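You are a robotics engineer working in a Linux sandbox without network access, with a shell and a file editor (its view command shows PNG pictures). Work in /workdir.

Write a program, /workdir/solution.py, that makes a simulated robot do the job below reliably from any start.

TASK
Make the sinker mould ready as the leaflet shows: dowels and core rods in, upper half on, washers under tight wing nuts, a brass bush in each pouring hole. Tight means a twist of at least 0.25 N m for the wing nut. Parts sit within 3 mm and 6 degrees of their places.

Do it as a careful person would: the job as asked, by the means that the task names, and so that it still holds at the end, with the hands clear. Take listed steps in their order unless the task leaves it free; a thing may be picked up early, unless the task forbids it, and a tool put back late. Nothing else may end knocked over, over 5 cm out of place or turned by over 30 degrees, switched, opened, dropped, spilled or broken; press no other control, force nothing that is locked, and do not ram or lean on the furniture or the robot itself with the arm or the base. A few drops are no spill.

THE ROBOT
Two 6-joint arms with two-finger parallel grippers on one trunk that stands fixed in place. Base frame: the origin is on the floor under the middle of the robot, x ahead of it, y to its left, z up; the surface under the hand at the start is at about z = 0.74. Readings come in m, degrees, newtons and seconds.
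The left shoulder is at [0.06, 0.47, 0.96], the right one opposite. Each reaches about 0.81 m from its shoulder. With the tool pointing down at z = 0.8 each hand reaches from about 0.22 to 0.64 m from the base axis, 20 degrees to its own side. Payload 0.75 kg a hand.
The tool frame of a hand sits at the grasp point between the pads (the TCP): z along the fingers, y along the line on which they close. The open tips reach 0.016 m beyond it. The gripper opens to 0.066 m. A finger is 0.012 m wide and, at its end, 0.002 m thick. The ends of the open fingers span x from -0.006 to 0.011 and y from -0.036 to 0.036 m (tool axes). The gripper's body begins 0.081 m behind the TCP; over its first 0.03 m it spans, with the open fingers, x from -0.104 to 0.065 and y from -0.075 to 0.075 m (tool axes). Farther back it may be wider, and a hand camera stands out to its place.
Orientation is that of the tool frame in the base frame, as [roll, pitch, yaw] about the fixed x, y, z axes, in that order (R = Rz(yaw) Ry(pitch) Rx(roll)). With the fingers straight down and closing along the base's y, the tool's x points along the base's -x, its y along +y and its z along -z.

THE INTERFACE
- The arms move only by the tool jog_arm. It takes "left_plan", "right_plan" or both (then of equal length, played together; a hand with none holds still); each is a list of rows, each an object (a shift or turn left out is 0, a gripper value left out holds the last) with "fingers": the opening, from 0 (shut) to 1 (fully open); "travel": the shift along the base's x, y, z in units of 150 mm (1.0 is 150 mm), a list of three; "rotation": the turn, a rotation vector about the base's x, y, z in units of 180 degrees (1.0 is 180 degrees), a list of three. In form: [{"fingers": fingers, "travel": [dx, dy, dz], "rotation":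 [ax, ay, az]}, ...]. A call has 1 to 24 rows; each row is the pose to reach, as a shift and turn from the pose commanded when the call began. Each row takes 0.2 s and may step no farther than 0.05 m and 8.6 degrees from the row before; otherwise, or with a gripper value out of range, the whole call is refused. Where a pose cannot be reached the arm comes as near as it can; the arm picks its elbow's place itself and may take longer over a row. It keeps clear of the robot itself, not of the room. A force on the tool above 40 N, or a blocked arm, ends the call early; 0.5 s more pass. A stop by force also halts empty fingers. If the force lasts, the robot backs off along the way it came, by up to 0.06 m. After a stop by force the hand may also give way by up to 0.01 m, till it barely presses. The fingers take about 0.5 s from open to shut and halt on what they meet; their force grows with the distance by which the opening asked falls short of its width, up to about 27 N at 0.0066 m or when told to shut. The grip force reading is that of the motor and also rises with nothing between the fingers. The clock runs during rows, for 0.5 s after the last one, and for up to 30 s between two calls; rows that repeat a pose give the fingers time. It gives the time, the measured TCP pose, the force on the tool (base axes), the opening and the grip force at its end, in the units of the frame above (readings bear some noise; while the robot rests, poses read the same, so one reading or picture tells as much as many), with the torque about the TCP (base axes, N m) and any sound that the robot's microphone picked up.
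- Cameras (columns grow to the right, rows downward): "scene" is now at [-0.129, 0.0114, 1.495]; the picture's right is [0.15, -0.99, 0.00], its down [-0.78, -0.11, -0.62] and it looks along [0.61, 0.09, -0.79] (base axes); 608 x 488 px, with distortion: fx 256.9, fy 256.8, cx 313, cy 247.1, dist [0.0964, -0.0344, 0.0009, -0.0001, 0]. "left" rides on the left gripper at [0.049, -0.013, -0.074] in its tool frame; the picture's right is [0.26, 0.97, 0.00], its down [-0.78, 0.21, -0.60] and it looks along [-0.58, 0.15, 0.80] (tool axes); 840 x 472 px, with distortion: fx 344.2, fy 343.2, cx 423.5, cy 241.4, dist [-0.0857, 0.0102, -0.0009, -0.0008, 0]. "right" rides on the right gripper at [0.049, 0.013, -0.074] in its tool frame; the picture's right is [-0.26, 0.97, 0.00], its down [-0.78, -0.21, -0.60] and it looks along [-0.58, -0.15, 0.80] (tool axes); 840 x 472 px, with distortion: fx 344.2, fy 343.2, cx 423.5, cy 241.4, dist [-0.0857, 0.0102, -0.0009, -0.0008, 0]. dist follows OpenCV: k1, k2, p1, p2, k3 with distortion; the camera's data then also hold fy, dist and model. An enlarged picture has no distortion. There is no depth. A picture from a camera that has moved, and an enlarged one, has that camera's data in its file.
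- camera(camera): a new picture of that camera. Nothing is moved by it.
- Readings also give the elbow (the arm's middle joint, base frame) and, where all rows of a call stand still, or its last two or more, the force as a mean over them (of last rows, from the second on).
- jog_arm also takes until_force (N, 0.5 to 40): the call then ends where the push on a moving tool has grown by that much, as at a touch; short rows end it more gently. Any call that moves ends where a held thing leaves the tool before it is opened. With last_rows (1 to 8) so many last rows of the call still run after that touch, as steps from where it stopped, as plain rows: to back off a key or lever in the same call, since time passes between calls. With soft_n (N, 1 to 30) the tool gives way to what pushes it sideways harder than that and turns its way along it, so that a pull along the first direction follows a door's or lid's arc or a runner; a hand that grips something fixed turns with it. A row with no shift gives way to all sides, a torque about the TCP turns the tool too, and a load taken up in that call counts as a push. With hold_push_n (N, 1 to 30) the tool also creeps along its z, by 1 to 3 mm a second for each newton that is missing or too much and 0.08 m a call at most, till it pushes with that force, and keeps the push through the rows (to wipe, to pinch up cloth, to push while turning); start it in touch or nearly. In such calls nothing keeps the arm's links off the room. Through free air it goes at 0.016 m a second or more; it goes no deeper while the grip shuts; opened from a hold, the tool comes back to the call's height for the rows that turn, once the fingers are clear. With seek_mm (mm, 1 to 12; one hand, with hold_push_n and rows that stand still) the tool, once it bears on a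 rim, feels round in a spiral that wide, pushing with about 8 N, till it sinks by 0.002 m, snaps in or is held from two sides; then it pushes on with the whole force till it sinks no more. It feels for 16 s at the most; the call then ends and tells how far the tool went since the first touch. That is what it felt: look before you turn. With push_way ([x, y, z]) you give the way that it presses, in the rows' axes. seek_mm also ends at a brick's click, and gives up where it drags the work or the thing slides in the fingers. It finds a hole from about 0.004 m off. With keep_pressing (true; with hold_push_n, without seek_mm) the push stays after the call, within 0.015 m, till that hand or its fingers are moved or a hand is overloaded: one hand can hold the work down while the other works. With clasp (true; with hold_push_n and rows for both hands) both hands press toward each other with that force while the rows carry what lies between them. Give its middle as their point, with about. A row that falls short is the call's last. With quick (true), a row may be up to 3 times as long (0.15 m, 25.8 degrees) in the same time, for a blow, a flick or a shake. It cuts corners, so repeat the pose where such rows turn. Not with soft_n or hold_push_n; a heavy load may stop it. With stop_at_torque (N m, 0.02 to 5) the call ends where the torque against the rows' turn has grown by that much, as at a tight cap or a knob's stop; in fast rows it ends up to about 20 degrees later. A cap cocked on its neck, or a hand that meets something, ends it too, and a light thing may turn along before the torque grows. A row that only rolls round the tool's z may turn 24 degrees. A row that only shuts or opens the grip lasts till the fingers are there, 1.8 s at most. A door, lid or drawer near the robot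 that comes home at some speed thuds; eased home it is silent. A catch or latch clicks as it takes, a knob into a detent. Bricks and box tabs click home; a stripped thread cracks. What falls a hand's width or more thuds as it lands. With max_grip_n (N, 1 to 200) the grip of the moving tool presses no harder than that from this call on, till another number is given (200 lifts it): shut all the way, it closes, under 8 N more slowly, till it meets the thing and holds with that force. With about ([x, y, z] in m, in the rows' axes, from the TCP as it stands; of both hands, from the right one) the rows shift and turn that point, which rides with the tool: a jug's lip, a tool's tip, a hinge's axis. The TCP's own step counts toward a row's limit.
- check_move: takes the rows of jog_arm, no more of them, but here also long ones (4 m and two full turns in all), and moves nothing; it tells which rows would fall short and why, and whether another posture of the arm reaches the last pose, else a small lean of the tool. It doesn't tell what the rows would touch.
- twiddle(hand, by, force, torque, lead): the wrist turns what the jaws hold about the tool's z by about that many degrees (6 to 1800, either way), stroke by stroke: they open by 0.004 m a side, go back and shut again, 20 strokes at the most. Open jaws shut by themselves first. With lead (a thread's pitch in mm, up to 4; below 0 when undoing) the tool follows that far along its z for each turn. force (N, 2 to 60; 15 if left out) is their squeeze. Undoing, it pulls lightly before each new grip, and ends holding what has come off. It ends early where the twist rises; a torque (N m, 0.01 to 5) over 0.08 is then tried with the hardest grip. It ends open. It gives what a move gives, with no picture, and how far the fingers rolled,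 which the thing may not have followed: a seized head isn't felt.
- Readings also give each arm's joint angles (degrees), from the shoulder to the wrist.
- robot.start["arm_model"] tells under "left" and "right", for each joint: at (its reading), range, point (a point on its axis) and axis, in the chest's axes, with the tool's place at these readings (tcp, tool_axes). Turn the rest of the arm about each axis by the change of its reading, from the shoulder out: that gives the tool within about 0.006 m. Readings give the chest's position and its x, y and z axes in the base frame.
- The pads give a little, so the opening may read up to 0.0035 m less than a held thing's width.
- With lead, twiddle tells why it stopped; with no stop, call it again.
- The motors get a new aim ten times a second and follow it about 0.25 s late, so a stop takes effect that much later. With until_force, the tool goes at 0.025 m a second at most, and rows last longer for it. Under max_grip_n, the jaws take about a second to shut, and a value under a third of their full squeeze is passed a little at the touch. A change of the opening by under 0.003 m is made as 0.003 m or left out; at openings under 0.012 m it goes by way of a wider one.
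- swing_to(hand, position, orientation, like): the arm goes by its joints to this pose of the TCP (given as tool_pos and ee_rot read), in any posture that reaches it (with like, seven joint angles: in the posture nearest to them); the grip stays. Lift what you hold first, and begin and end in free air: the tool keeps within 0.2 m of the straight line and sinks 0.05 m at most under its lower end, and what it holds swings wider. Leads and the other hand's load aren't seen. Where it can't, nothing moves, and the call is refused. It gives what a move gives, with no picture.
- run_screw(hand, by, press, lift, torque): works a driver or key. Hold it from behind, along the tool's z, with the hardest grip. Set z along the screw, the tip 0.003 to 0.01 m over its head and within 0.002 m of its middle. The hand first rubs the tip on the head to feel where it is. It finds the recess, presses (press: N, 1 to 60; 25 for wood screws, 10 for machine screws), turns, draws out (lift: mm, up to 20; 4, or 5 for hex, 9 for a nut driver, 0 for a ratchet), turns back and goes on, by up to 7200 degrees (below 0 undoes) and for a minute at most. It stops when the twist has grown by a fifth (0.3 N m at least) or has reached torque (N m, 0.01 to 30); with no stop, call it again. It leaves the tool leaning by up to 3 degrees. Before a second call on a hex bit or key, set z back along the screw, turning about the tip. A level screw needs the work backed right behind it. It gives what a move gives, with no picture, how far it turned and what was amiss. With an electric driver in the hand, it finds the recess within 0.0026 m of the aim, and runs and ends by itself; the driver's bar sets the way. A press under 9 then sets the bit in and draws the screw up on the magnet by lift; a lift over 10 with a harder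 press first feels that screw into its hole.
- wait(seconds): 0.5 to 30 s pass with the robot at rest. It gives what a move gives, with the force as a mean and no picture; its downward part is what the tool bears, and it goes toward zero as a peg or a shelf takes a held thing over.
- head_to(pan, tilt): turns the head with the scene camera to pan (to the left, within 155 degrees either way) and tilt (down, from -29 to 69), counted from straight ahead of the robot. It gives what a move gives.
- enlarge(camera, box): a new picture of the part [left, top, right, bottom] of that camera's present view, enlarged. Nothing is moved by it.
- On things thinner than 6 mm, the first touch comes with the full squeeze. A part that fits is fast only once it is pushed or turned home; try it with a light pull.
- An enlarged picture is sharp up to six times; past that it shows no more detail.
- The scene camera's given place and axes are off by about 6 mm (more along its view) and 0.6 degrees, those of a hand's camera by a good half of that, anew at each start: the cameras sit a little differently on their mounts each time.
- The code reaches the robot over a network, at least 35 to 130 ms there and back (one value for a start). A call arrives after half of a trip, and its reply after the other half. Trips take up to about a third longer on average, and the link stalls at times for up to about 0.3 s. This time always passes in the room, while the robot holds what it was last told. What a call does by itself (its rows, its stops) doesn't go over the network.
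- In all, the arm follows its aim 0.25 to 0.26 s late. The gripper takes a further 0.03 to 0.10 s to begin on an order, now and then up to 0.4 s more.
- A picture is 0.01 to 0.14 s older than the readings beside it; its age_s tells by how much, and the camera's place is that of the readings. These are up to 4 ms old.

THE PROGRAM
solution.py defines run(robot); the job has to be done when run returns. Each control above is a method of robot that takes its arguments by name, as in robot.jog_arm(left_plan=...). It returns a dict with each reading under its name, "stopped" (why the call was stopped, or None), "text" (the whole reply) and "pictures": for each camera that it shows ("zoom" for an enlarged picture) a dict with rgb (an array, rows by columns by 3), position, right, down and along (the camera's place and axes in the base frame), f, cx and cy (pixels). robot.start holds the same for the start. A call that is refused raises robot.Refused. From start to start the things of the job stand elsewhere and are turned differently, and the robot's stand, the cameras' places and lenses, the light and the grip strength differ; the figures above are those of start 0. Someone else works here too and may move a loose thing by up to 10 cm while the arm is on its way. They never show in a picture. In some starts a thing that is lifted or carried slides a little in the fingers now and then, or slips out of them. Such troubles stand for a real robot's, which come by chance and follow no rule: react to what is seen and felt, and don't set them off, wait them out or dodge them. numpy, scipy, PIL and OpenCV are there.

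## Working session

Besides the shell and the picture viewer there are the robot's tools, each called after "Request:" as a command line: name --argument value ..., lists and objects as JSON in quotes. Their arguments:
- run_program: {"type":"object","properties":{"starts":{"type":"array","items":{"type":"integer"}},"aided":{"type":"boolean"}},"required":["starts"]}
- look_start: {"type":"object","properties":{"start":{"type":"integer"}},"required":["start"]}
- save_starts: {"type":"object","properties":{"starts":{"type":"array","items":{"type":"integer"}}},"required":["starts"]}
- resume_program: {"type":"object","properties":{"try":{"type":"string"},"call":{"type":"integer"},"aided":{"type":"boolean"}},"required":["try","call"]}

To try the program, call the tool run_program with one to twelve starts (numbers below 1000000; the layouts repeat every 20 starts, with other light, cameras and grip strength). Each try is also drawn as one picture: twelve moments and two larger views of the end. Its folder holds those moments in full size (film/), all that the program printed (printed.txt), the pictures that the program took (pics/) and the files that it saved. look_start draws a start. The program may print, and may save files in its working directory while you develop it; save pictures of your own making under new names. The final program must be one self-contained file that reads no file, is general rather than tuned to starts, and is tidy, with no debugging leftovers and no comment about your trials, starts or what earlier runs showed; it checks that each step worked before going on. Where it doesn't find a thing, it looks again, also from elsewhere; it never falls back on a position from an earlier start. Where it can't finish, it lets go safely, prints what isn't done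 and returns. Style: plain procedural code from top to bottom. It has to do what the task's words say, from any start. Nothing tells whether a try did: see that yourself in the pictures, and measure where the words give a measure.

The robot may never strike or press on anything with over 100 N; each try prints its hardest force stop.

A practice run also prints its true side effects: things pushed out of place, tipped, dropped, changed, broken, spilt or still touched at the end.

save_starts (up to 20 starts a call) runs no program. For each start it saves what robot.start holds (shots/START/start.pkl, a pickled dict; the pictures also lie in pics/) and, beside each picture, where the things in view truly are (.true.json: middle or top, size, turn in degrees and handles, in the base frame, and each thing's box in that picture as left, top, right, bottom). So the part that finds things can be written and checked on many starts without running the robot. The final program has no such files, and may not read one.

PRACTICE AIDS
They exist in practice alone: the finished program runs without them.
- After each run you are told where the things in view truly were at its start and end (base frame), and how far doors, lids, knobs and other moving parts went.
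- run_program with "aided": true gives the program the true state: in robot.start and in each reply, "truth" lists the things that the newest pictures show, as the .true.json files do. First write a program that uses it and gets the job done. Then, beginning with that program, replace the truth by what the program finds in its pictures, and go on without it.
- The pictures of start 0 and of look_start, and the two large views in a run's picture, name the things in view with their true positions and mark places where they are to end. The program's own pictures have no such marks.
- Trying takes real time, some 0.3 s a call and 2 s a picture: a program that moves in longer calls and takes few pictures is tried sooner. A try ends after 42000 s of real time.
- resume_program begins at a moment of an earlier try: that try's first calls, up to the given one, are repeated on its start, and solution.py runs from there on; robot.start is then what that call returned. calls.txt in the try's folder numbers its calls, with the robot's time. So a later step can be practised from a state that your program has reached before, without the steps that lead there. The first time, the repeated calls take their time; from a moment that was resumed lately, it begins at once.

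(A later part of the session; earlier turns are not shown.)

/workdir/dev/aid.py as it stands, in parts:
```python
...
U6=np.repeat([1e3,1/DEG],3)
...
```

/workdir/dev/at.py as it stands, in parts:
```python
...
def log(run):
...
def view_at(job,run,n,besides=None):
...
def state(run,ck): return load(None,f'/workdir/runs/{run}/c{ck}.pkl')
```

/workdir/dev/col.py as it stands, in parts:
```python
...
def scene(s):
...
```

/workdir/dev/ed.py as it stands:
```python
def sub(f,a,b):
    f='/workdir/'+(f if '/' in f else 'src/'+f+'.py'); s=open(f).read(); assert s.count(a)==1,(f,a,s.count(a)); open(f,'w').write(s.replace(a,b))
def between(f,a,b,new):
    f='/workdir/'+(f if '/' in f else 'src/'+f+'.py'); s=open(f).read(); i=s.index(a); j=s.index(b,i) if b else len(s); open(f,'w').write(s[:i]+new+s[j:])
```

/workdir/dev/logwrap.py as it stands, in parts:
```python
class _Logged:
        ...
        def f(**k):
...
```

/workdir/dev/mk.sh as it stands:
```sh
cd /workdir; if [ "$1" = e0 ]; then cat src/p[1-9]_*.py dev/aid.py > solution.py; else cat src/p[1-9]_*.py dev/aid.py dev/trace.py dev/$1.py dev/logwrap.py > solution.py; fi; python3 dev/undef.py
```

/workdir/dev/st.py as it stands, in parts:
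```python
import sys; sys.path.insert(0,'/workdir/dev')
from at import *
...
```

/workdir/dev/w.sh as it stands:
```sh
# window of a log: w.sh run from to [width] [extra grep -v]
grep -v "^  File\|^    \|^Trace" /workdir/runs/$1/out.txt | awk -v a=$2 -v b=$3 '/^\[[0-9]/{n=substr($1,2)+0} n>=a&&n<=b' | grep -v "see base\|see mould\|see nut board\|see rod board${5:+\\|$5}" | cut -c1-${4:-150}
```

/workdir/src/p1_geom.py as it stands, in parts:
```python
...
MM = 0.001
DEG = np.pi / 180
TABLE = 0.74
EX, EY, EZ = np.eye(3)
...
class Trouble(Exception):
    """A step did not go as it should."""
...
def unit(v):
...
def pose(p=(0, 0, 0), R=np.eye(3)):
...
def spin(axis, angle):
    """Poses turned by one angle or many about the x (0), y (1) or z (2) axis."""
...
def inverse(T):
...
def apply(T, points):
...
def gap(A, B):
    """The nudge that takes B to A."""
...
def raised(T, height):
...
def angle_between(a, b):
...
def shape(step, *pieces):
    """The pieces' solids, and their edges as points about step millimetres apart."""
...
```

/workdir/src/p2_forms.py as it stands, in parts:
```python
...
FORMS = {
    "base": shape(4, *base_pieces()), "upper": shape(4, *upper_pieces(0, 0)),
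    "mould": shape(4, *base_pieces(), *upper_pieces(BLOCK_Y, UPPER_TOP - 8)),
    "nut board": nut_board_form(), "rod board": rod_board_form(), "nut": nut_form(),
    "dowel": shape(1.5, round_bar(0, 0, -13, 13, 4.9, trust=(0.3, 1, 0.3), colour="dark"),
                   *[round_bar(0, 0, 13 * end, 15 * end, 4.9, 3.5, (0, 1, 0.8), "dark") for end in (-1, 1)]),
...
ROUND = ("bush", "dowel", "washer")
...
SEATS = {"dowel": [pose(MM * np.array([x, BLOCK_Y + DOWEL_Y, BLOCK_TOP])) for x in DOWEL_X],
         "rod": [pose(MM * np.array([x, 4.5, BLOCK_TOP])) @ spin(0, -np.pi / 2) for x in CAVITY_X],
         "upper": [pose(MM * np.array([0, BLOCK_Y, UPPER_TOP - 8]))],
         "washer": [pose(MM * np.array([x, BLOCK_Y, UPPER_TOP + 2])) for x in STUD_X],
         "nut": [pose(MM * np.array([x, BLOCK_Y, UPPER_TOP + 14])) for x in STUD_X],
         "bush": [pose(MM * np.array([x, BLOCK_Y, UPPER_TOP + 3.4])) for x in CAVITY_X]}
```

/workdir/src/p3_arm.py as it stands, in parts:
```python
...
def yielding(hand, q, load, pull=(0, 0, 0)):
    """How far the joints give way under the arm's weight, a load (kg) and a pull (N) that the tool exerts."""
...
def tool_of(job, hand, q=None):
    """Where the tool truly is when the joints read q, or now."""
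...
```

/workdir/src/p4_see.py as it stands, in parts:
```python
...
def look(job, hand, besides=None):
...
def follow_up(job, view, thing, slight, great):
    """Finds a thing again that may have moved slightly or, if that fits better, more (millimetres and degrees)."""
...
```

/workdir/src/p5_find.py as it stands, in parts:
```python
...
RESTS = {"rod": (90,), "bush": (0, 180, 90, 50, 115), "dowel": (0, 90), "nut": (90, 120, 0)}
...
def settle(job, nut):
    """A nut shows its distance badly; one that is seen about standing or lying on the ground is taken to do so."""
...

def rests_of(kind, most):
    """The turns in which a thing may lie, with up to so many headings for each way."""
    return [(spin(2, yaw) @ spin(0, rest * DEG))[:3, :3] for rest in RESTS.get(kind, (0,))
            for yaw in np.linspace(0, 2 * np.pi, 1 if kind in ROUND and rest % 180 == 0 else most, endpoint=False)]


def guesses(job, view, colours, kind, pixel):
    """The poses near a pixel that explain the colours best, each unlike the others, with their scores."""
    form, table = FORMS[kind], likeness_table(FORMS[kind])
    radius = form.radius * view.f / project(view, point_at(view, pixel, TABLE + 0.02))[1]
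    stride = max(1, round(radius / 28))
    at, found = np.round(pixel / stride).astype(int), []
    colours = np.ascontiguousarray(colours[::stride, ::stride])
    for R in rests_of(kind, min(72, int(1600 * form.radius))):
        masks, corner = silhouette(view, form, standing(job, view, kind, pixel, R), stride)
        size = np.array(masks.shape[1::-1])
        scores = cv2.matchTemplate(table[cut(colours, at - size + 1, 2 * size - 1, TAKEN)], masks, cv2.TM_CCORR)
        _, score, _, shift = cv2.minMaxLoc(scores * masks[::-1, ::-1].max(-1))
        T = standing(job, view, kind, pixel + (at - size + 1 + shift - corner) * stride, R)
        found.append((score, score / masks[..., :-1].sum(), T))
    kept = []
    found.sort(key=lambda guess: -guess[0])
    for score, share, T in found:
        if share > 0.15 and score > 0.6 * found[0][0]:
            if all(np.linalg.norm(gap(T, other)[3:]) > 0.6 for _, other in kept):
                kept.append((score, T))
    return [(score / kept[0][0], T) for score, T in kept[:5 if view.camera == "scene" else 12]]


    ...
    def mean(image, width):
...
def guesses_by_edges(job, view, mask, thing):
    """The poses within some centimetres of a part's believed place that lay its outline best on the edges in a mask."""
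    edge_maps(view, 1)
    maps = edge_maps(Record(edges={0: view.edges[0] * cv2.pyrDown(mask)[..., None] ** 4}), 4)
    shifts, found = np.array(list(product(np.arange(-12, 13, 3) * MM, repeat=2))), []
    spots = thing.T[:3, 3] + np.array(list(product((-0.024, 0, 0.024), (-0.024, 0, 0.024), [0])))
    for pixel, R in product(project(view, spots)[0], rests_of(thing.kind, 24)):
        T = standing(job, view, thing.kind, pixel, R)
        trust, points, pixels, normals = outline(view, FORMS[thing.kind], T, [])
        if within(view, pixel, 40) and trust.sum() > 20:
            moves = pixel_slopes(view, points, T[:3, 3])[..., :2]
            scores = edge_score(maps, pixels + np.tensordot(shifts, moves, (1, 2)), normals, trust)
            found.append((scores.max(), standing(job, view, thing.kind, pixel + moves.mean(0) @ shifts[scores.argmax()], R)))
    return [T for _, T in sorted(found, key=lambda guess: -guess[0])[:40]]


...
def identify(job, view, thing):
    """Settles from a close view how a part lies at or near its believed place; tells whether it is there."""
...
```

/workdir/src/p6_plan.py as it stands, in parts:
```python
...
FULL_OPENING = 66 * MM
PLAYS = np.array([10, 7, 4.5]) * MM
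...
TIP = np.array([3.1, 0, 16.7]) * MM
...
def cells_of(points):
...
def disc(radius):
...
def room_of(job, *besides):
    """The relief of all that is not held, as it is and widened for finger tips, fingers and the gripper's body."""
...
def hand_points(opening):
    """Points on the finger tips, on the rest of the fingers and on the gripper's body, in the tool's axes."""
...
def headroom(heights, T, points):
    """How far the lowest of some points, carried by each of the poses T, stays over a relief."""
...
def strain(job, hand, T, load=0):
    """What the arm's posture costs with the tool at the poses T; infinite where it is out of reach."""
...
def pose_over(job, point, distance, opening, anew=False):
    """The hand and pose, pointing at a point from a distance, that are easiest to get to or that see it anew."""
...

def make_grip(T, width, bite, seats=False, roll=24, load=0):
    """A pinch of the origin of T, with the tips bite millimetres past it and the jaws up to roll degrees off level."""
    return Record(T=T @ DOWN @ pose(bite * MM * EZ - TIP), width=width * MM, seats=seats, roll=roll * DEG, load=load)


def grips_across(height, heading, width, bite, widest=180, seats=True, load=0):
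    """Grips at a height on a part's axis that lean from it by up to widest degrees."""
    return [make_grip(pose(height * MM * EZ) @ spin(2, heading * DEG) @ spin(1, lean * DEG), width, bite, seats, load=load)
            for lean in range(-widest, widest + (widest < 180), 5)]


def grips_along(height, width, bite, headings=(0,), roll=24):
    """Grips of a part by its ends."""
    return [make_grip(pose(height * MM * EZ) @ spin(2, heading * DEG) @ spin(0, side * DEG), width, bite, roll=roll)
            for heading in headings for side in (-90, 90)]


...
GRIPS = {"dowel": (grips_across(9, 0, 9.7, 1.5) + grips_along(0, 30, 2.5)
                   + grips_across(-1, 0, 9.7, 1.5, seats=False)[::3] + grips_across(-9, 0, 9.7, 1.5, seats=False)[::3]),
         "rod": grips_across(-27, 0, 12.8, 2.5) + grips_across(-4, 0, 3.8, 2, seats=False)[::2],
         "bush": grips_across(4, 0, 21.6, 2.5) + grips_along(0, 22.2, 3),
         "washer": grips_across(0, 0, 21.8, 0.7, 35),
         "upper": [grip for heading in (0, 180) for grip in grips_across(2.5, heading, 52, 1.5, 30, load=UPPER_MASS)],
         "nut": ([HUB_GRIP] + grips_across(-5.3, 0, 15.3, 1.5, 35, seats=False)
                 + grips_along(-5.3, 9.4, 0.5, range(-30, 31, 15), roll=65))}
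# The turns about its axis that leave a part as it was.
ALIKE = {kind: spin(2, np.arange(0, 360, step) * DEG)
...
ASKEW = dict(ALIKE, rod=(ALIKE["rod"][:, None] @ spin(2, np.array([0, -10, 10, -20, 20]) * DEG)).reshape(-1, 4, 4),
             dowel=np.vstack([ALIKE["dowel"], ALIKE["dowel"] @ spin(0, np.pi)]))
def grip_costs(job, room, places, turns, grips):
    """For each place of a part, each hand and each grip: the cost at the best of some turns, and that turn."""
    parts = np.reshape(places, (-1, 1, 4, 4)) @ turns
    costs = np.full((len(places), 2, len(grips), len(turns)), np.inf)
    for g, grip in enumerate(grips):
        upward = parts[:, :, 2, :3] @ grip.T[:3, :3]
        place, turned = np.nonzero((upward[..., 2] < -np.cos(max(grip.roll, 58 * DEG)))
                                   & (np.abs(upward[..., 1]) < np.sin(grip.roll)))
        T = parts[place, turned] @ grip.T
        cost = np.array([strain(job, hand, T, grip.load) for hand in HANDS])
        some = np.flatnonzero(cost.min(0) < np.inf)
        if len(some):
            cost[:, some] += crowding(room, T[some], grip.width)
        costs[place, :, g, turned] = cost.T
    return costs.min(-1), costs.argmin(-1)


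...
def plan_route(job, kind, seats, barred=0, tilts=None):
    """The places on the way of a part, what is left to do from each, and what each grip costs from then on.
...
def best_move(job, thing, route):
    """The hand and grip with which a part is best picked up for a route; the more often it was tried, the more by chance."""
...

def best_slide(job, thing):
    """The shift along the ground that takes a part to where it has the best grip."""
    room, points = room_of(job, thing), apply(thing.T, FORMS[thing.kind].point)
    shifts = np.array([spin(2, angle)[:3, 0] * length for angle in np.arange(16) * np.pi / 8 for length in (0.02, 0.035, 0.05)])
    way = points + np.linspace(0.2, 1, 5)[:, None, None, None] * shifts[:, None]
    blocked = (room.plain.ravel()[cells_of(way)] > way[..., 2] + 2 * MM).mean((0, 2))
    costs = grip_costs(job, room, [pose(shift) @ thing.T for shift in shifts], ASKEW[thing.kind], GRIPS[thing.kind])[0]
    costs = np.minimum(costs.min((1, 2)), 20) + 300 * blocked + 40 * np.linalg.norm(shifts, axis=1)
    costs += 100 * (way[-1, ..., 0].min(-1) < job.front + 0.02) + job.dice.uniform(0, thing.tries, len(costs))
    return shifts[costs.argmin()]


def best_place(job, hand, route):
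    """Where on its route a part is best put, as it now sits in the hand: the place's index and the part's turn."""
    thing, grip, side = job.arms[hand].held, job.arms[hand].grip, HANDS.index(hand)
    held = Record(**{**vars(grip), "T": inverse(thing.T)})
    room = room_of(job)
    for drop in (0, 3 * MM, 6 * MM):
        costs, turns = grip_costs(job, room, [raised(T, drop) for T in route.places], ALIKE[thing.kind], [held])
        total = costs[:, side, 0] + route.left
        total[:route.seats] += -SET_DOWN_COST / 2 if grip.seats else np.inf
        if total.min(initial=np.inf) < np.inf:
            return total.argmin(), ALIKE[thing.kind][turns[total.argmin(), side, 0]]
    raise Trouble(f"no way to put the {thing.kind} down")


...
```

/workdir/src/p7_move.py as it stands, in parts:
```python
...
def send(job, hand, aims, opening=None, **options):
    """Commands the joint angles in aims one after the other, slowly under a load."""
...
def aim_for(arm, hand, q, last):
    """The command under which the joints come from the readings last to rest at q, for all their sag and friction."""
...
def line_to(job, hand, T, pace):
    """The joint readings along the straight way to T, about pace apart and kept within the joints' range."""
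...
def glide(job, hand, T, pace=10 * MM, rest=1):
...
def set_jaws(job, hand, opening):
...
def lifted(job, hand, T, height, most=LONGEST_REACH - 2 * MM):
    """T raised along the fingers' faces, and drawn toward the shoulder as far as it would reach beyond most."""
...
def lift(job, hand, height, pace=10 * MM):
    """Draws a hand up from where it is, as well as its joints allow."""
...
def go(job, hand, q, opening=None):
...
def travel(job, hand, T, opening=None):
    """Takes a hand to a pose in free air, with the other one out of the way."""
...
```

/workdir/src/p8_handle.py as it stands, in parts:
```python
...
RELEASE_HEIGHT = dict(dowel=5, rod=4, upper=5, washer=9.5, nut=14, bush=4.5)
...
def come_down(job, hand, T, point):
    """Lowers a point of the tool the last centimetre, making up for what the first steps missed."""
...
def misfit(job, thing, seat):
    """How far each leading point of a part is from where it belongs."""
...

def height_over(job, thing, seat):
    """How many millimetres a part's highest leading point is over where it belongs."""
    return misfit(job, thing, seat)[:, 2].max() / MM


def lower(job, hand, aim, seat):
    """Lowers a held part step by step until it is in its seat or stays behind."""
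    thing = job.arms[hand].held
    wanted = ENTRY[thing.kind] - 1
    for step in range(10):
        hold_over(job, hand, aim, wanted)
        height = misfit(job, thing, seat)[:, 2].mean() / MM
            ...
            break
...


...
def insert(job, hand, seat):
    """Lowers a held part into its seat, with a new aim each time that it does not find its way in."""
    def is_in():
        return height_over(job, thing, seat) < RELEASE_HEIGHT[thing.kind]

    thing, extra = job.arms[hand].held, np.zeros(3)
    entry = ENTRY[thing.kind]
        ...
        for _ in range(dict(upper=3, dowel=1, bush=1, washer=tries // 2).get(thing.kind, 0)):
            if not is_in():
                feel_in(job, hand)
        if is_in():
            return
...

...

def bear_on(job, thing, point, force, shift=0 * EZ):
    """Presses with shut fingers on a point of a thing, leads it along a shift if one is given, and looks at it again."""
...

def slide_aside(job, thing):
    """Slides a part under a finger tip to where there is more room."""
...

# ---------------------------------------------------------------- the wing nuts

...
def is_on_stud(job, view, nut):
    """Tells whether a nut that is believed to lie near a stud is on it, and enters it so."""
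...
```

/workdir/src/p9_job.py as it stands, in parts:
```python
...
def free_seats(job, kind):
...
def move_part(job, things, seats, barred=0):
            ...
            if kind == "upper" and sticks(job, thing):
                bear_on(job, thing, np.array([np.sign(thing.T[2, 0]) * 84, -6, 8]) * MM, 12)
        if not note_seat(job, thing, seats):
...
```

```bash
cd /workdir; cat > /tmp/e.py <<'E'
import sys; sys.path.insert(0,'dev')
from ed import *
between('p5_find','def rests_of(','def guesses(','''def rests_of(kind, most, leans=()):
    """The turns in which a thing may lie or lean, with up to so many headings for each way."""
    return [(spin(2, yaw) @ spin(0, rest * DEG))[:3, :3] for rest in RESTS.get(kind, (0,)) + leans
            for yaw in np.linspace(0, 2 * np.pi, 1 if kind in ROUND and rest % 180 == 0 else most, endpoint=False)]


''')
sub('p5_find','rests_of(thing.kind, 24))','rests_of(thing.kind, 24, (30, 65) if thing.kind == "washer" else ()))')
sub('p6_plan','def make_grip(T, width, bite, seats=False, roll=24, load=0):','def make_grip(T, width, bite, seats=False, roll=24, load=0, risk=0):')
sub('p6_plan','roll=roll * DEG, load=load)','roll=roll * DEG, load=load, risk=risk)')
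sub('p6_plan','headings=(0,), roll=24):','headings=(0,), **more):')
sub('p6_plan','width, bite, roll=roll)','width, bite, **more)')
sub('p6_plan','widest=180, seats=True, load=0):','widest=180, seats=True, **more):')
sub('p6_plan','width, bite, seats, load=load)','width, bite, seats, **more)')
sub('p6_plan','''range(-30, 31, 15), roll=65))}''','''range(-30, 31, 15), roll=65)
                 + grips_along(-5.3, 9.4, -3.2, range(-30, 31, 15), roll=65, risk=5))}''')
sub('p6_plan','costs[place, :, g, turned] = cost.T','costs[place, :, g, turned] = cost.T + grip.risk')
between('p8_handle','def height_over(','def lower(','''def is_in(job, thing, seat):
    """Whether a held part is far enough into a seat to be let go."""
    off = misfit(job, thing, seat) / MM
    return off[:, 2].max() < RELEASE_HEIGHT[thing.kind] and np.abs(off[:, :2]).max() < 4


''')
sub('p8_handle','''    def is_in():
        return height_over(job, thing, seat) < RELEASE_HEIGHT[thing.kind]

''','')
sub('p8_handle','if not is_in():','if not is_in(job, thing, seat):')
sub('p8_handle','if is_in():','if is_in(job, thing, seat):')
E
python3 /tmp/e.py; grep -n height_over src/*.py; bash dev/mk.sh e0; cat > /tmp/t.py <<'E'
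import sys; sys.path.insert(0,'/workdir/dev')
from at import *
run='042_start142'
for n in(627,629,631,633):
    job=state(run,614); w=job.things[12]; v=view_at(job,run,n,w); t=time.time(); r=identify(job,v,w)
    print(n,r,(w.T[:3,3]*1e3).round(1),w.T[:3,2].round(2),round(angle_between(w.T[:3,2],EZ)/DEG),round(time.time()-t,1))
    if r:
        route=plan_route(job,'washer',[job.base.T@s for s in free_seats(job,'washer')]); m=best_move(job,w,route); print(m.cost,m.effort,m.hand)
print([t for t in log(run)[631][2]['truth'] if 'washer' in t['name']])
run='042_start150'
for ck,n in((682,684),(700,702),(718,720),(736,738)):
    job=state(run,ck); nut=job.things[13]; v=view_at(job,run,n,nut); T=nut.T; f=follow_up(job,v,nut,(.7,1.5),(3,6)); settle(job,nut); print(n,f and f.support,gap(nut.T,T)*U6)
job=state(run,847); nut=job.things[13]; v=view_at(job,run,931); nut.T=raised(job.base.T@SEATS['nut'][0],.005); print(is_on_stud(job,v,nut))
run='042_start149'
for ck in(963,996):
    job=state(run,ck); nut=job.things[13]; t=time.time(); route=plan_route(job,'nut',[job.base.T@s for s in free_seats(job,'nut')]); m=best_move(job,nut,route); print(ck,m.cost,m.effort,m.hand,[g is m.grip for g in GRIPS['nut']].index(True),time.time()-t)
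E
python3 /tmp/t.py
```

```text
627 True [324.8 204.4 798.8] [-0.09  0.9   0.43] 65 1.9
4.561008852491229 3.407147146888125 left
629 True [325.  204.3 799.1] [-0.07  0.89  0.45] 63 1.7
4.417110760569445 3.262959599625815 left
631 True [324.8 204.2 799.2] [-0.09  0.9   0.43] 65 1.5
4.499091761459578 3.3458219778302185 left
633 False [325.5 198.8 790. ] [0. 0. 1.] 0 0.2
[{'name': 'thick washer', 'centre': [0.328, -0.01, 0.79], 'size': [0.022, 0.022, 0.005], 'yaw': -22.0, 'tilt': 0, 'foot_top_z': [0.788, 0.793]}, {'name': 'thick washer', 'centre': [0.324, 0.208, 0.798], 'size': [0.022, 0.022, 0.005], 'yaw': -164.0, 'tilt': 66, 'foot_top_z': [0.784, 0.812]}]
684 0.6215811626550792 [-0.46 -0.56  0.32 -0.02 -0.47  0.49]
702 0.6113246256388828 [-0.27  0.13  0.08  0.1  -0.11  0.35]
720 0.5924169812923646 [ 0.    0.02 -0.01  0.67 -0.07  0.25]
738 0.6082239191554207 [-0.13  0.17 -0.04 -0.09 -0.49 -0.  ]
False
963 inf inf left 0 0.776456356048584
996 inf inf left 0 0.6202423572540283
```

```bash
cd /workdir; cat > /tmp/t.py <<'E'
import sys; sys.path.insert(0,'/workdir/dev')
from at import *
run='042_start149'
for ck in(963,996,1014):
    job=state(run,ck); nut=job.things[13]; route=plan_route(job,'nut',[job.base.T@s for s in free_seats(job,'nut')])
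    room=room_of(job,nut); c=grip_costs(job,room,[nut.T],ASKEW['nut'],GRIPS['nut'])[0][0]
    print(ck,(nut.T[:3,3]*1e3).round(),nut.T[:3,:3].round(2).tolist()); print(' take',c[1,16:].round(1)); print(' onward',route.onward[1,16:].round(1))
    for g in GRIPS['nut'][26:]:
        for tu in ASKEW['nut']:
            T=(nut.T@tu@g.T)[None]
            if T[0,2,2]<-.5:
                _,fi,bo=hand_points(g.width+PLAYS[0]); edge=np.vstack([hand_points(g.width+p)[0][:12] for p in(0,PLAYS[-1])])
                print('   ',T[0,:3,2].round(2),strain(job,'right',T).round(1),'body',(headroom(room.body,T,bo)*1e3).round(1),'fing',(headroom(room.fingers,T,fi)*1e3).round(1),'edge',(headroom(room.plain.ravel(),T,edge)*1e3).round(1))
E
python3 /tmp/t.py
```

```text
963 [ 562. -267.  749.] [[0.63, -0.04, 0.77], [0.77, 0.03, -0.63], [0.0, 1.0, 0.05]]
 take [inf inf inf inf inf inf inf inf inf inf inf inf inf inf inf inf inf inf inf inf]
 onward [32.3 32.2 32.3 32.2 32.3 32.2 32.3 32.1 32.3 32.1 34.3 34.2 34.3 34.2 34.4 34.2 34.4 34.2 34.4 34.2]
    [-0.28 -0.41 -0.87] [inf] body [53.7] fing [23.] edge [8.2]
    [-0.28 -0.41 -0.87] [inf] body [60.3] fing [20.4] edge [8.2]
    [-0.13 -0.23 -0.97] [inf] body [76.1] fing [21.] edge [9.7]
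    [-0.13 -0.23 -0.97] [inf] body [77.2] fing [19.6] edge [9.7]
    [ 0.04 -0.03 -1.  ] [0.1] body [-253.2] fing [21.1] edge [11.1]
    [ 0.04 -0.03 -1.  ] [0.3] body [-253.2] fing [21.1] edge [11.1]
    [ 0.2   0.17 -0.96] [0.4] body [-288.5] fing [17.4] edge [9.7]
    [ 0.2   0.17 -0.96] [0.6] body [-289.6] fing [16.7] edge [9.7]
    [ 0.35  0.36 -0.86] [2.2] body [-301.5] fing [12.2] edge [8.1]
    [ 0.35  0.36 -0.86] [2.4] body [-303.6] fing [10.9] edge [8.2]
996 [ 567. -267.  749.] [[0.56, 0.4, 0.72], [0.83, -0.27, -0.49], [-0.0, 0.87, -0.49]]
 take [inf inf inf inf inf inf inf inf inf inf inf inf inf inf inf inf inf inf inf inf]
 onward [32.3 32.2 32.3 32.2 32.3 32.2 32.3 32.1 32.3 32.1 34.3 34.2 34.3 34.2 34.4 34.2 34.4 34.2 34.4 34.2]
    [-0.63 -0.18 -0.76] [inf] body [33.9] fing [14.9] edge [7.4]
    [-0.63 -0.18 -0.76] [inf] body [-250.2] fing [16.] edge [7.3]
    [-0.54  0.05 -0.84] [inf] body [-304.5] fing [20.] edge [8.7]
    [-0.54  0.05 -0.84] [inf] body [-304.2] fing [20.6] edge [8.7]
    [-0.4   0.27 -0.87] [inf] body [-331.4] fing [23.8] edge [9.9]
    [-0.4   0.27 -0.87] [inf] body [-331.4] fing [23.8] edge [9.9]
    [-0.25  0.48 -0.84] [inf] body [-337.7] fing [20.7] edge [8.7]
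    [-0.25  0.48 -0.84] [8.1] body [-338.6] fing [-341.4] edge [8.7]
    [-0.07  0.65 -0.76] [7.7] body [-349.] fing [-350.2] edge [7.4]
    [-0.07  0.65 -0.76] [7.8] body [-350.8] fing [-353.5] edge [7.4]
1014 [ 569. -268.  747.] [[0.58, -0.19, 0.79], [0.79, -0.13, -0.61], [0.22, 0.97, 0.08]]
 take [inf inf 0.8 0.9 inf inf inf inf inf inf inf inf 5.7 5.8 inf inf inf inf inf inf]
 onward [32.3 32.2 32.3 32.2 32.3 32.2 32.3 32.1 32.3 32.1 34.3 34.2 34.3 34.2 34.4 34.2 34.4 34.2 34.4 34.2]
    [-0.12 -0.28 -0.95] [inf] body [69.6] fing [20.5] edge [7.2]
    [-0.12 -0.28 -0.95] [inf] body [70.9] fing [21.3] edge [7.1]
    [ 0.04 -0.08 -1.  ] [0.4] body [78.9] fing [18.5] edge [8.6]
    [ 0.04 -0.08 -1.  ] [0.5] body [79.] fing [18.6] edge [8.5]
    [ 0.19  0.13 -0.97] [0.4] body [-286.7] fing [15.4] edge [7.6]
    [ 0.19  0.13 -0.97] [0.6] body [-287.7] fing [14.9] edge [7.6]
    [ 0.34  0.33 -0.88] [2.] body [-298.9] fing [10.4] edge [6.1]
    [ 0.34  0.33 -0.88] [2.1] body [-300.8] fing [9.2] edge [6.1]
    [ 0.46  0.5  -0.73] [3.3] body [-316.] fing [4.2] edge [4.5]
    [ 0.46  0.5  -0.73] [3.1] body [-318.9] fing [2.5] edge [4.6]
```

```bash
cd /workdir; cat > /tmp/t.py <<'E'
import sys; sys.path.insert(0,'/workdir/dev')
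from at import *
job=state('042_start149',963); h=room_of(job).plain
im=cv2.applyColorMap(np.clip((h-TABLE)/.4*255,0,255).astype(np.uint8),cv2.COLORMAP_TURBO)[::-1,::-1]
sc=job.scene.smooth.astype(np.uint8)[...,::-1]; sc=cv2.resize(sc,(1200,sc.shape[0]*1200//sc.shape[1])); im=cv2.resize(im,(1200,400*1200//826))
cv2.imwrite('/workdir/m.png',np.vstack([sc,im]))
E
python3 /tmp/t.py
```

```text
(no output)
```

View /workdir/m.png

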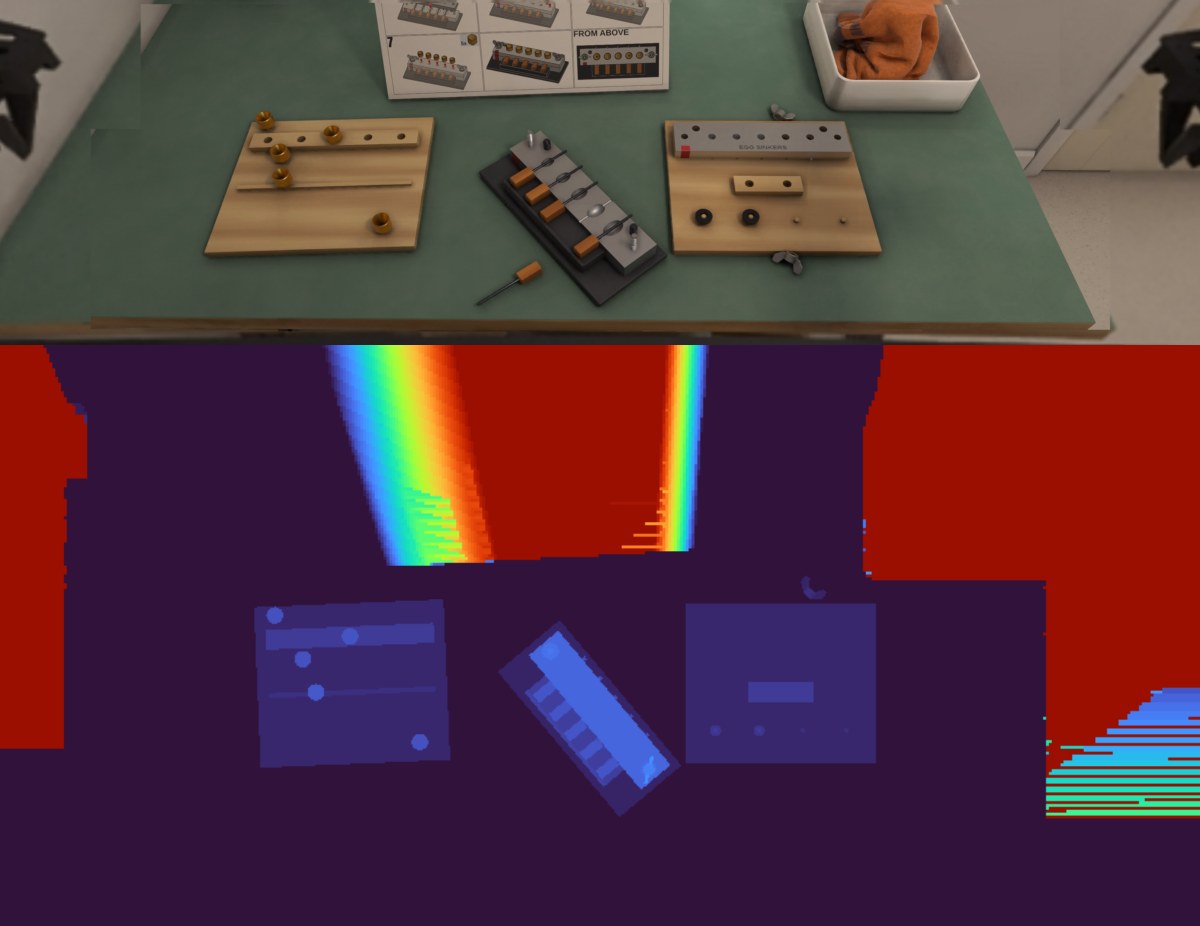

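```bash
cd /workdir; cat > /tmp/e.py <<'E'
import sys; sys.path.insert(0,'dev')
from ed import *
sub('p6_plan','grips_along(-5.3, 9.4, 0.5, range(-30, 31, 15), roll=65)','grips_along(-5.3, 9.4, 0.5, np.linspace(-30, 30, 9), roll=65)')
between('p6_plan','def best_slide(','def best_place(','''def best_push(job, thing):
    """Where a finger tip begins and ends that pushes a part along the ground to where it has the best grip."""
    room, points = room_of(job, thing), apply(thing.T, FORMS[thing.kind].point)
    middle = np.r_[points.mean(0)[:2], points[:, 2].min() + 2 * MM]
    shifts = np.array([spin(2, angle)[:3, 0] * length for angle in np.arange(16) * np.pi / 8 for length in (0.02, 0.035, 0.05)])
    starts = middle + unit(shifts) * ((unit(shifts) @ (points - middle).T).min(1, keepdims=True) - 8 * MM)
    ends = middle + shifts - 5 * MM * unit(shifts)
    way = points + np.linspace(0.2, 1, 5)[:, None, None, None] * shifts[:, None]
    blocked = (room.plain.ravel()[cells_of(way)] > way[..., 2] + 2 * MM).mean((0, 2))
    blocked += (cv2.dilate(room.plain, disc(3)).ravel()[cells_of(np.linspace(starts, ends, 12))] > middle[2]).mean(0)
    costs = grip_costs(job, room, [pose(shift) @ thing.T for shift in shifts], ASKEW[thing.kind], GRIPS[thing.kind])[0]
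    costs = np.minimum(costs.min((1, 2)), 20) + 300 * blocked + 40 * np.linalg.norm(shifts, axis=1)
    costs += 100 * (way[-1, ..., 0].min(-1) < job.front + 0.02) + job.dice.uniform(0, thing.tries, len(costs))
    return starts[costs.argmin()], ends[costs.argmin()]


''')
between('p8_handle','def bear_on(','# ---------------------------------------------------------------- the wing nuts','''def set_finger(job, thing, point):
    """Sets shut fingers on a point that is given in the axes of a thing, and tells with which hand."""
    hand, T = pose_over(job, apply(thing.T, point), TIP[2], 0)
    if hand is None:
        raise Trouble(f"no finger gets at the {thing.kind}")
    travel(job, hand, lifted(job, hand, T, 0.04), FULL_OPENING)
    if not follow_up(job, look(job, hand, thing), thing, (0.7, 1.5), (3, 3)):
        thing.sure = False
        raise Trouble(f"the {thing.kind} is not where it was")
    set_jaws(job, hand, 0)
    T = pose(apply(thing.T, point), T[:3, :3]) @ pose(-TIP)
    glide(job, hand, lifted(job, hand, T, 0.016))
    come_down(job, hand, T, TIP)
    thing.sure = thing.surveyed = False
    return hand


def press_down(job, upper):
    """Presses on the higher end of the upper half, and looks at it again."""
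    hand = set_finger(job, upper, np.array([np.sign(upper.T[2, 0]) * 84, -6, 8]) * MM)
    arm = job.arms[hand]
    push = yielding(hand, arm.q, 0, -12 * EZ) - yielding(hand, arm.q, 0)
    path = [arm.q] * 3 + line_to(job, hand, raised(tool_of(job, hand), -3 * MM), 4 * MM)
    aims = [aim_for(arm, hand, q, last) + min(1, i / 3) * push for i, (q, last) in enumerate(zip(path[1:], path), 1)]
    send(job, hand, aims + aims[-1:] * 2)
    lift(job, hand, 0.045)
    set_jaws(job, hand, FULL_OPENING)
    upper.sure = bool(follow_up(job, look(job, hand, upper), upper, (0.3, 0.5), (3, 3)))


def push_aside(job, thing):
    """Pushes a part along the ground to where there is more room."""
    thing.tries += 1
    start, end = best_push(job, thing)
    hand = set_finger(job, thing, apply(inverse(thing.T), start))
    glide(job, hand, pose(end - start) @ tool_of(job, hand), 5 * MM)
    thing.T = pose((end - thing.T[:3, 3]) * [1, 1, 0]) @ thing.T
    glide(job, hand, pose(4 * MM * unit(start - end)) @ tool_of(job, hand))
    lift(job, hand, 0.045)


''')
sub('p9_job','bear_on(job, thing, np.array([np.sign(thing.T[2, 0]) * 84, -6, 8]) * MM, 12)','press_down(job, thing)')
sub('p9_job','slide_aside(','push_aside(')
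E
python3 /tmp/e.py; grep -n "slide_aside\|bear_on\|best_slide" -r src dev/*.py | cut -c1-100; bash dev/mk.sh e0;  cat > /tmp/t.py <<'E'
import sys; sys.path.insert(0,'/workdir/dev')
from at import *
run='042_start149'
for ck in(963,996):
    job=state(run,ck); nut=job.things[13]; t=time.time(); route=plan_route(job,'nut',[job.base.T@s for s in free_seats(job,'nut')]); m=best_move(job,nut,route); print(ck,m.cost,m.effort,m.hand,[g is m.grip for g in GRIPS['nut']].index(True),time.time()-t)
    s,e=best_push(job,nut); print(nut.T[:3,3],s*1e3,e*1e3,pose_over(job,s,TIP[2],0))
E
python3 /tmp/t.py
```

```text
dev/mock.py:39:sa=S.slide_aside
dev/mock.py:40:def slide_aside(job,t):
dev/mock.py:42:S.slide_aside=slide_aside
963 34.69141578845196 1.361054107223064 right 23 1.2318243980407715
[ 0.56 -0.27  0.75] [ 559.71 -293.85  742.28] [ 559.71 -249.82  742.28] ('right', array([[-0.98,  0.  ,  0.17,  0.56],
       [ 0.  ,  1.  ,  0.  , -0.29],
       [-0.17,  0.  , -0.98,  0.76],
       [ 0.  ,  0.  ,  0.  ,  1.  ]]))
996 inf inf left 0 1.2060577869415283
[ 0.57 -0.27  0.75] [ 554.37 -291.44  744.26] [ 570.93 -251.47  744.26] ('right', array([[-0.25, -0.97, -0.04,  0.56],
       [-0.95,  0.26, -0.17, -0.29],
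       [ 0.17,  0.  , -0.98,  0.76],
       [ 0.  ,  0.  ,  0.  ,  1.  ]]))
```

```bash
cd /workdir; bash dev/w.sh 042_start149 305 425 150 | head -60
```

```text
[305]   see rod  0.83 w97 [0.6, -0.5, -0.1, -0.3, -0.4, -0.2] err[-5.9, 1.5, -0.1] tilt 90/1
[305] SEATED rod#8 [-0.1, 0.8, -0.1] 0.5
[305] PICK rod#6 [350.5, 470.9, 757.5] up [-0.05, 1.0, -0.02] left grip 16 cost 0.7/0.4
[307]   see rod  0.83 w108 [-0.3, -1.2, 0.5, -2.7, -0.8, 0.4] err[-5.9, 0.7, 0.0] tilt 91/0
[309]   see rod  0.81 w112 [0.0, -0.4, 0.2, -1.7, -0.9, 0.1] err[-5.9, 0.2, 0.3] tilt 91/0
[310]   jaws 22.8 -> 22.8 N 0.0
[315]   jaws 0.0 -> 11.9 N 32.8
[317]   see rod held 0.82 w85 [-0.1, 0.1, -0.1, -0.3, 0.4, -0.4] err[-5.9, 0.3, 0.3] tilt 91/1
[317] INSERT [34.0, 4.5, 32.0]
[319]   see rod held 0.81 w87 [-0.1, -0.1, -0.0, -0.3, -0.4, 0.2] err[-6.5, 1.3, -0.4] tilt 90/2
[324]   see rod held 0.81 w85 [0.0, -0.0, 0.0, 0.0, -0.2, 0.0] err[-5.7, 1.4, -0.8] tilt 89/2
[324]   misfit [[-0.9, 0.3, 4.0], [-0.9, 0.3, 5.2]] F [ 3.9 -7.3 -0.6]
[327]   misfit [[-0.9, -0.5, 5.5], [-1.0, -0.6, 6.5]] F [ 4.9 -8.  -0.7]
[330]   misfit [[1.3, 0.5, 6.1], [1.2, 0.4, 7.1]] F [ 4.5 -7.6 -0.2]
[333]   misfit [[0.0, -0.4, 5.2], [-0.1, -0.5, 6.5]] F [ 4.7 -6.9  0.1]
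[334]   misfit [[-0.8, -1.0, 2.0], [-0.9, -1.0, 3.8]] F [ 5.  -6.5  0.1]
[335]   misfit [[-0.2, -1.5, 1.4], [-0.3, -1.5, 3.8]] F [ 4.8 -8.   6.2]
[336]   misfit [[0.8, -2.4, 1.3], [0.7, -2.3, 5.0]] F [ 4.1 -6.6  7.3]
[336]   misfit [[0.8, -2.4, 1.3], [0.7, -2.3, 5.0]] F [ 4.1 -6.6  7.3]
[340]   see rod held 0.74 w86 [0.1, -0.1, 0.4, -0.9, 1.2, 0.3] err[-6.3, 0.3, 1.1] tilt 88/1
[340]   misfit [[-0.6, 0.4, 4.6], [-0.9, 0.2, 5.9]] F [ 4.2 -7.2 -0.2]
[343]   misfit [[0.4, -0.4, 5.5], [0.4, -0.4, 6.8]] F [ 4.8 -7.3 -0.1]
[346]   misfit [[0.2, 0.4, 6.2], [0.1, 0.3, 7.3]] F [ 5.2 -6.8 -0.4]
[347]   misfit [[-0.8, -0.5, 1.9], [-0.8, -0.5, 3.8]] F [ 4.6 -7.5 -0.3]
[348]   misfit [[0.1, -1.2, 0.9], [-0.1, -1.3, 3.7]] F [ 4.8 -7.9  5.8]
[349]   misfit [[1.0, -2.1, 0.9], [0.7, -2.1, 5.1]] F [ 3.8 -5.8  8.3]
[349]   misfit [[1.0, -2.1, 0.9], [0.7, -2.1, 5.1]] F [ 3.8 -5.8  8.3]
[353]   see rod held 0.73 w87 [0.3, -0.0, 0.6, -0.2, 2.6, 0.1] err[-6.9, 1.2, 0.9] tilt 90/2
[353]   misfit [[-0.6, 1.1, 4.9], [-0.8, 0.9, 5.1]] F [ 4.3 -5.7  0.1]
[356]   misfit [[0.5, 0.1, 6.2], [0.5, 0.2, 6.5]] F [ 5.  -7.1  0.1]
[359]   misfit [[-0.5, -1.4, 6.9], [-0.6, -1.5, 7.2]] F [ 3.8 -7.1 -0.3]
[362]   misfit [[-0.4, -0.3, 6.2], [-0.4, -0.3, 6.4]] F [ 2.9 -6.4  0.7]
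[363]   misfit [[-0.2, -0.0, 2.1], [-0.3, -0.1, 3.2]] F [ 4.4 -6.7 -0.6]
[364]   misfit [[0.5, -0.9, 0.7], [0.3, -1.0, 2.9]] F [ 5.7 -5.9  6. ]
[365]   misfit [[0.9, -2.0, 0.9], [0.5, -2.0, 4.5]] F [ 4.3 -6.   7. ]
[365]   misfit [[0.9, -2.0, 0.9], [0.5, -2.0, 4.5]] F [ 4.3 -6.   7. ]
[369]   see rod held 0.77 w88 [0.5, 0.1, 0.9, -0.3, 2.8, -0.1] err[-6.3, 1.6, 0.1] tilt 91/2
[369]   misfit [[-0.2, 1.4, 4.2], [-0.1, 1.5, 3.6]] F [ 4.3 -5.8 -0.4]
[372]   misfit [[0.9, -0.6, 7.6], [0.8, -0.6, 6.8]] F [ 5.3 -6.3  0.5]
[375]   misfit [[-0.4, 0.7, 5.4], [-0.3, 0.7, 4.6]] F [ 4.7 -6.4  0.6]
[378]   misfit [[0.8, 0.0, 7.1], [0.9, 0.1, 6.4]] F [ 4.9 -6.   0.1]
[381]   misfit [[-0.9, -0.2, 6.7], [-0.7, -0.1, 5.8]] F [ 4.  -8.  -0.3]
[384]   misfit [[-0.0, -0.3, 7.2], [-0.0, -0.3, 6.5]] F [ 4.1 -6.   0.3]
[385]   misfit [[0.3, 0.0, 1.8], [0.2, -0.0, 2.4]] F [ 4.6 -5.5 -0.4]
[386]   misfit [[0.6, -1.5, 1.2], [0.4, -1.6, 2.8]] F [ 4.7 -6.5  5.8]
[387]   misfit [[1.2, -2.5, 1.4], [0.9, -2.5, 4.8]] F [ 3.8 -3.7  8.5]
[387]   misfit [[1.2, -2.5, 1.4], [0.9, -2.5, 4.8]] F [ 3.8 -3.7  8.5]
[391]   see rod held 0.76 w87 [0.4, 0.0, 0.8, -0.1, 2.5, -0.1] err[-6.6, 1.0, 0.6] tilt 91/2
[391]   misfit [[-0.3, 0.8, 4.5], [-0.2, 0.8, 4.0]] F [ 3.9 -6.5  0.8]
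[394]   misfit [[0.5, -0.5, 7.6], [0.6, -0.4, 6.5]] F [ 3.8 -6.2  1.2]
[397]   misfit [[0.3, 0.5, 6.5], [0.3, 0.6, 5.5]] F [ 4.3 -6.7  0.1]
[400]   misfit [[0.5, -0.6, 6.7], [0.5, -0.6, 6.0]] F [ 4.5 -6.  -0.2]
[403]   misfit [[-0.3, -0.5, 6.8], [-0.3, -0.6, 5.9]] F [ 3.9 -5.6  0.3]
[406]   misfit [[-0.0, 0.3, 6.3], [-0.0, 0.4, 5.4]] F [ 5.3 -6.8 -0.4]
[407]   misfit [[-0.5, 0.1, 2.0], [-0.6, 0.0, 2.3]] F [ 4.3 -6.3 -1. ]
[408]   misfit [[0.8, -1.7, 1.0], [0.5, -1.9, 2.8]] F [ 4.7 -6.5  5.9]
[409]   misfit [[1.3, -2.2, 1.8], [1.1, -2.2, 5.7]] F [ 3.7 -2.5  9.3]
[409]   misfit [[1.3, -2.2, 1.8], [1.1, -2.2, 5.7]] F [ 3.7 -2.5  9.3]
[413]   see rod held 0.77 w87 [0.6, -0.0, 0.9, -0.0, 3.2, 0.0] err[-6.7, 1.6, 0.0] tilt 91/2
[413]   misfit [[-1.2, 0.9, 3.9], [-1.2, 0.8, 3.4]] F [ 4.2 -6.2 -1. ]
```

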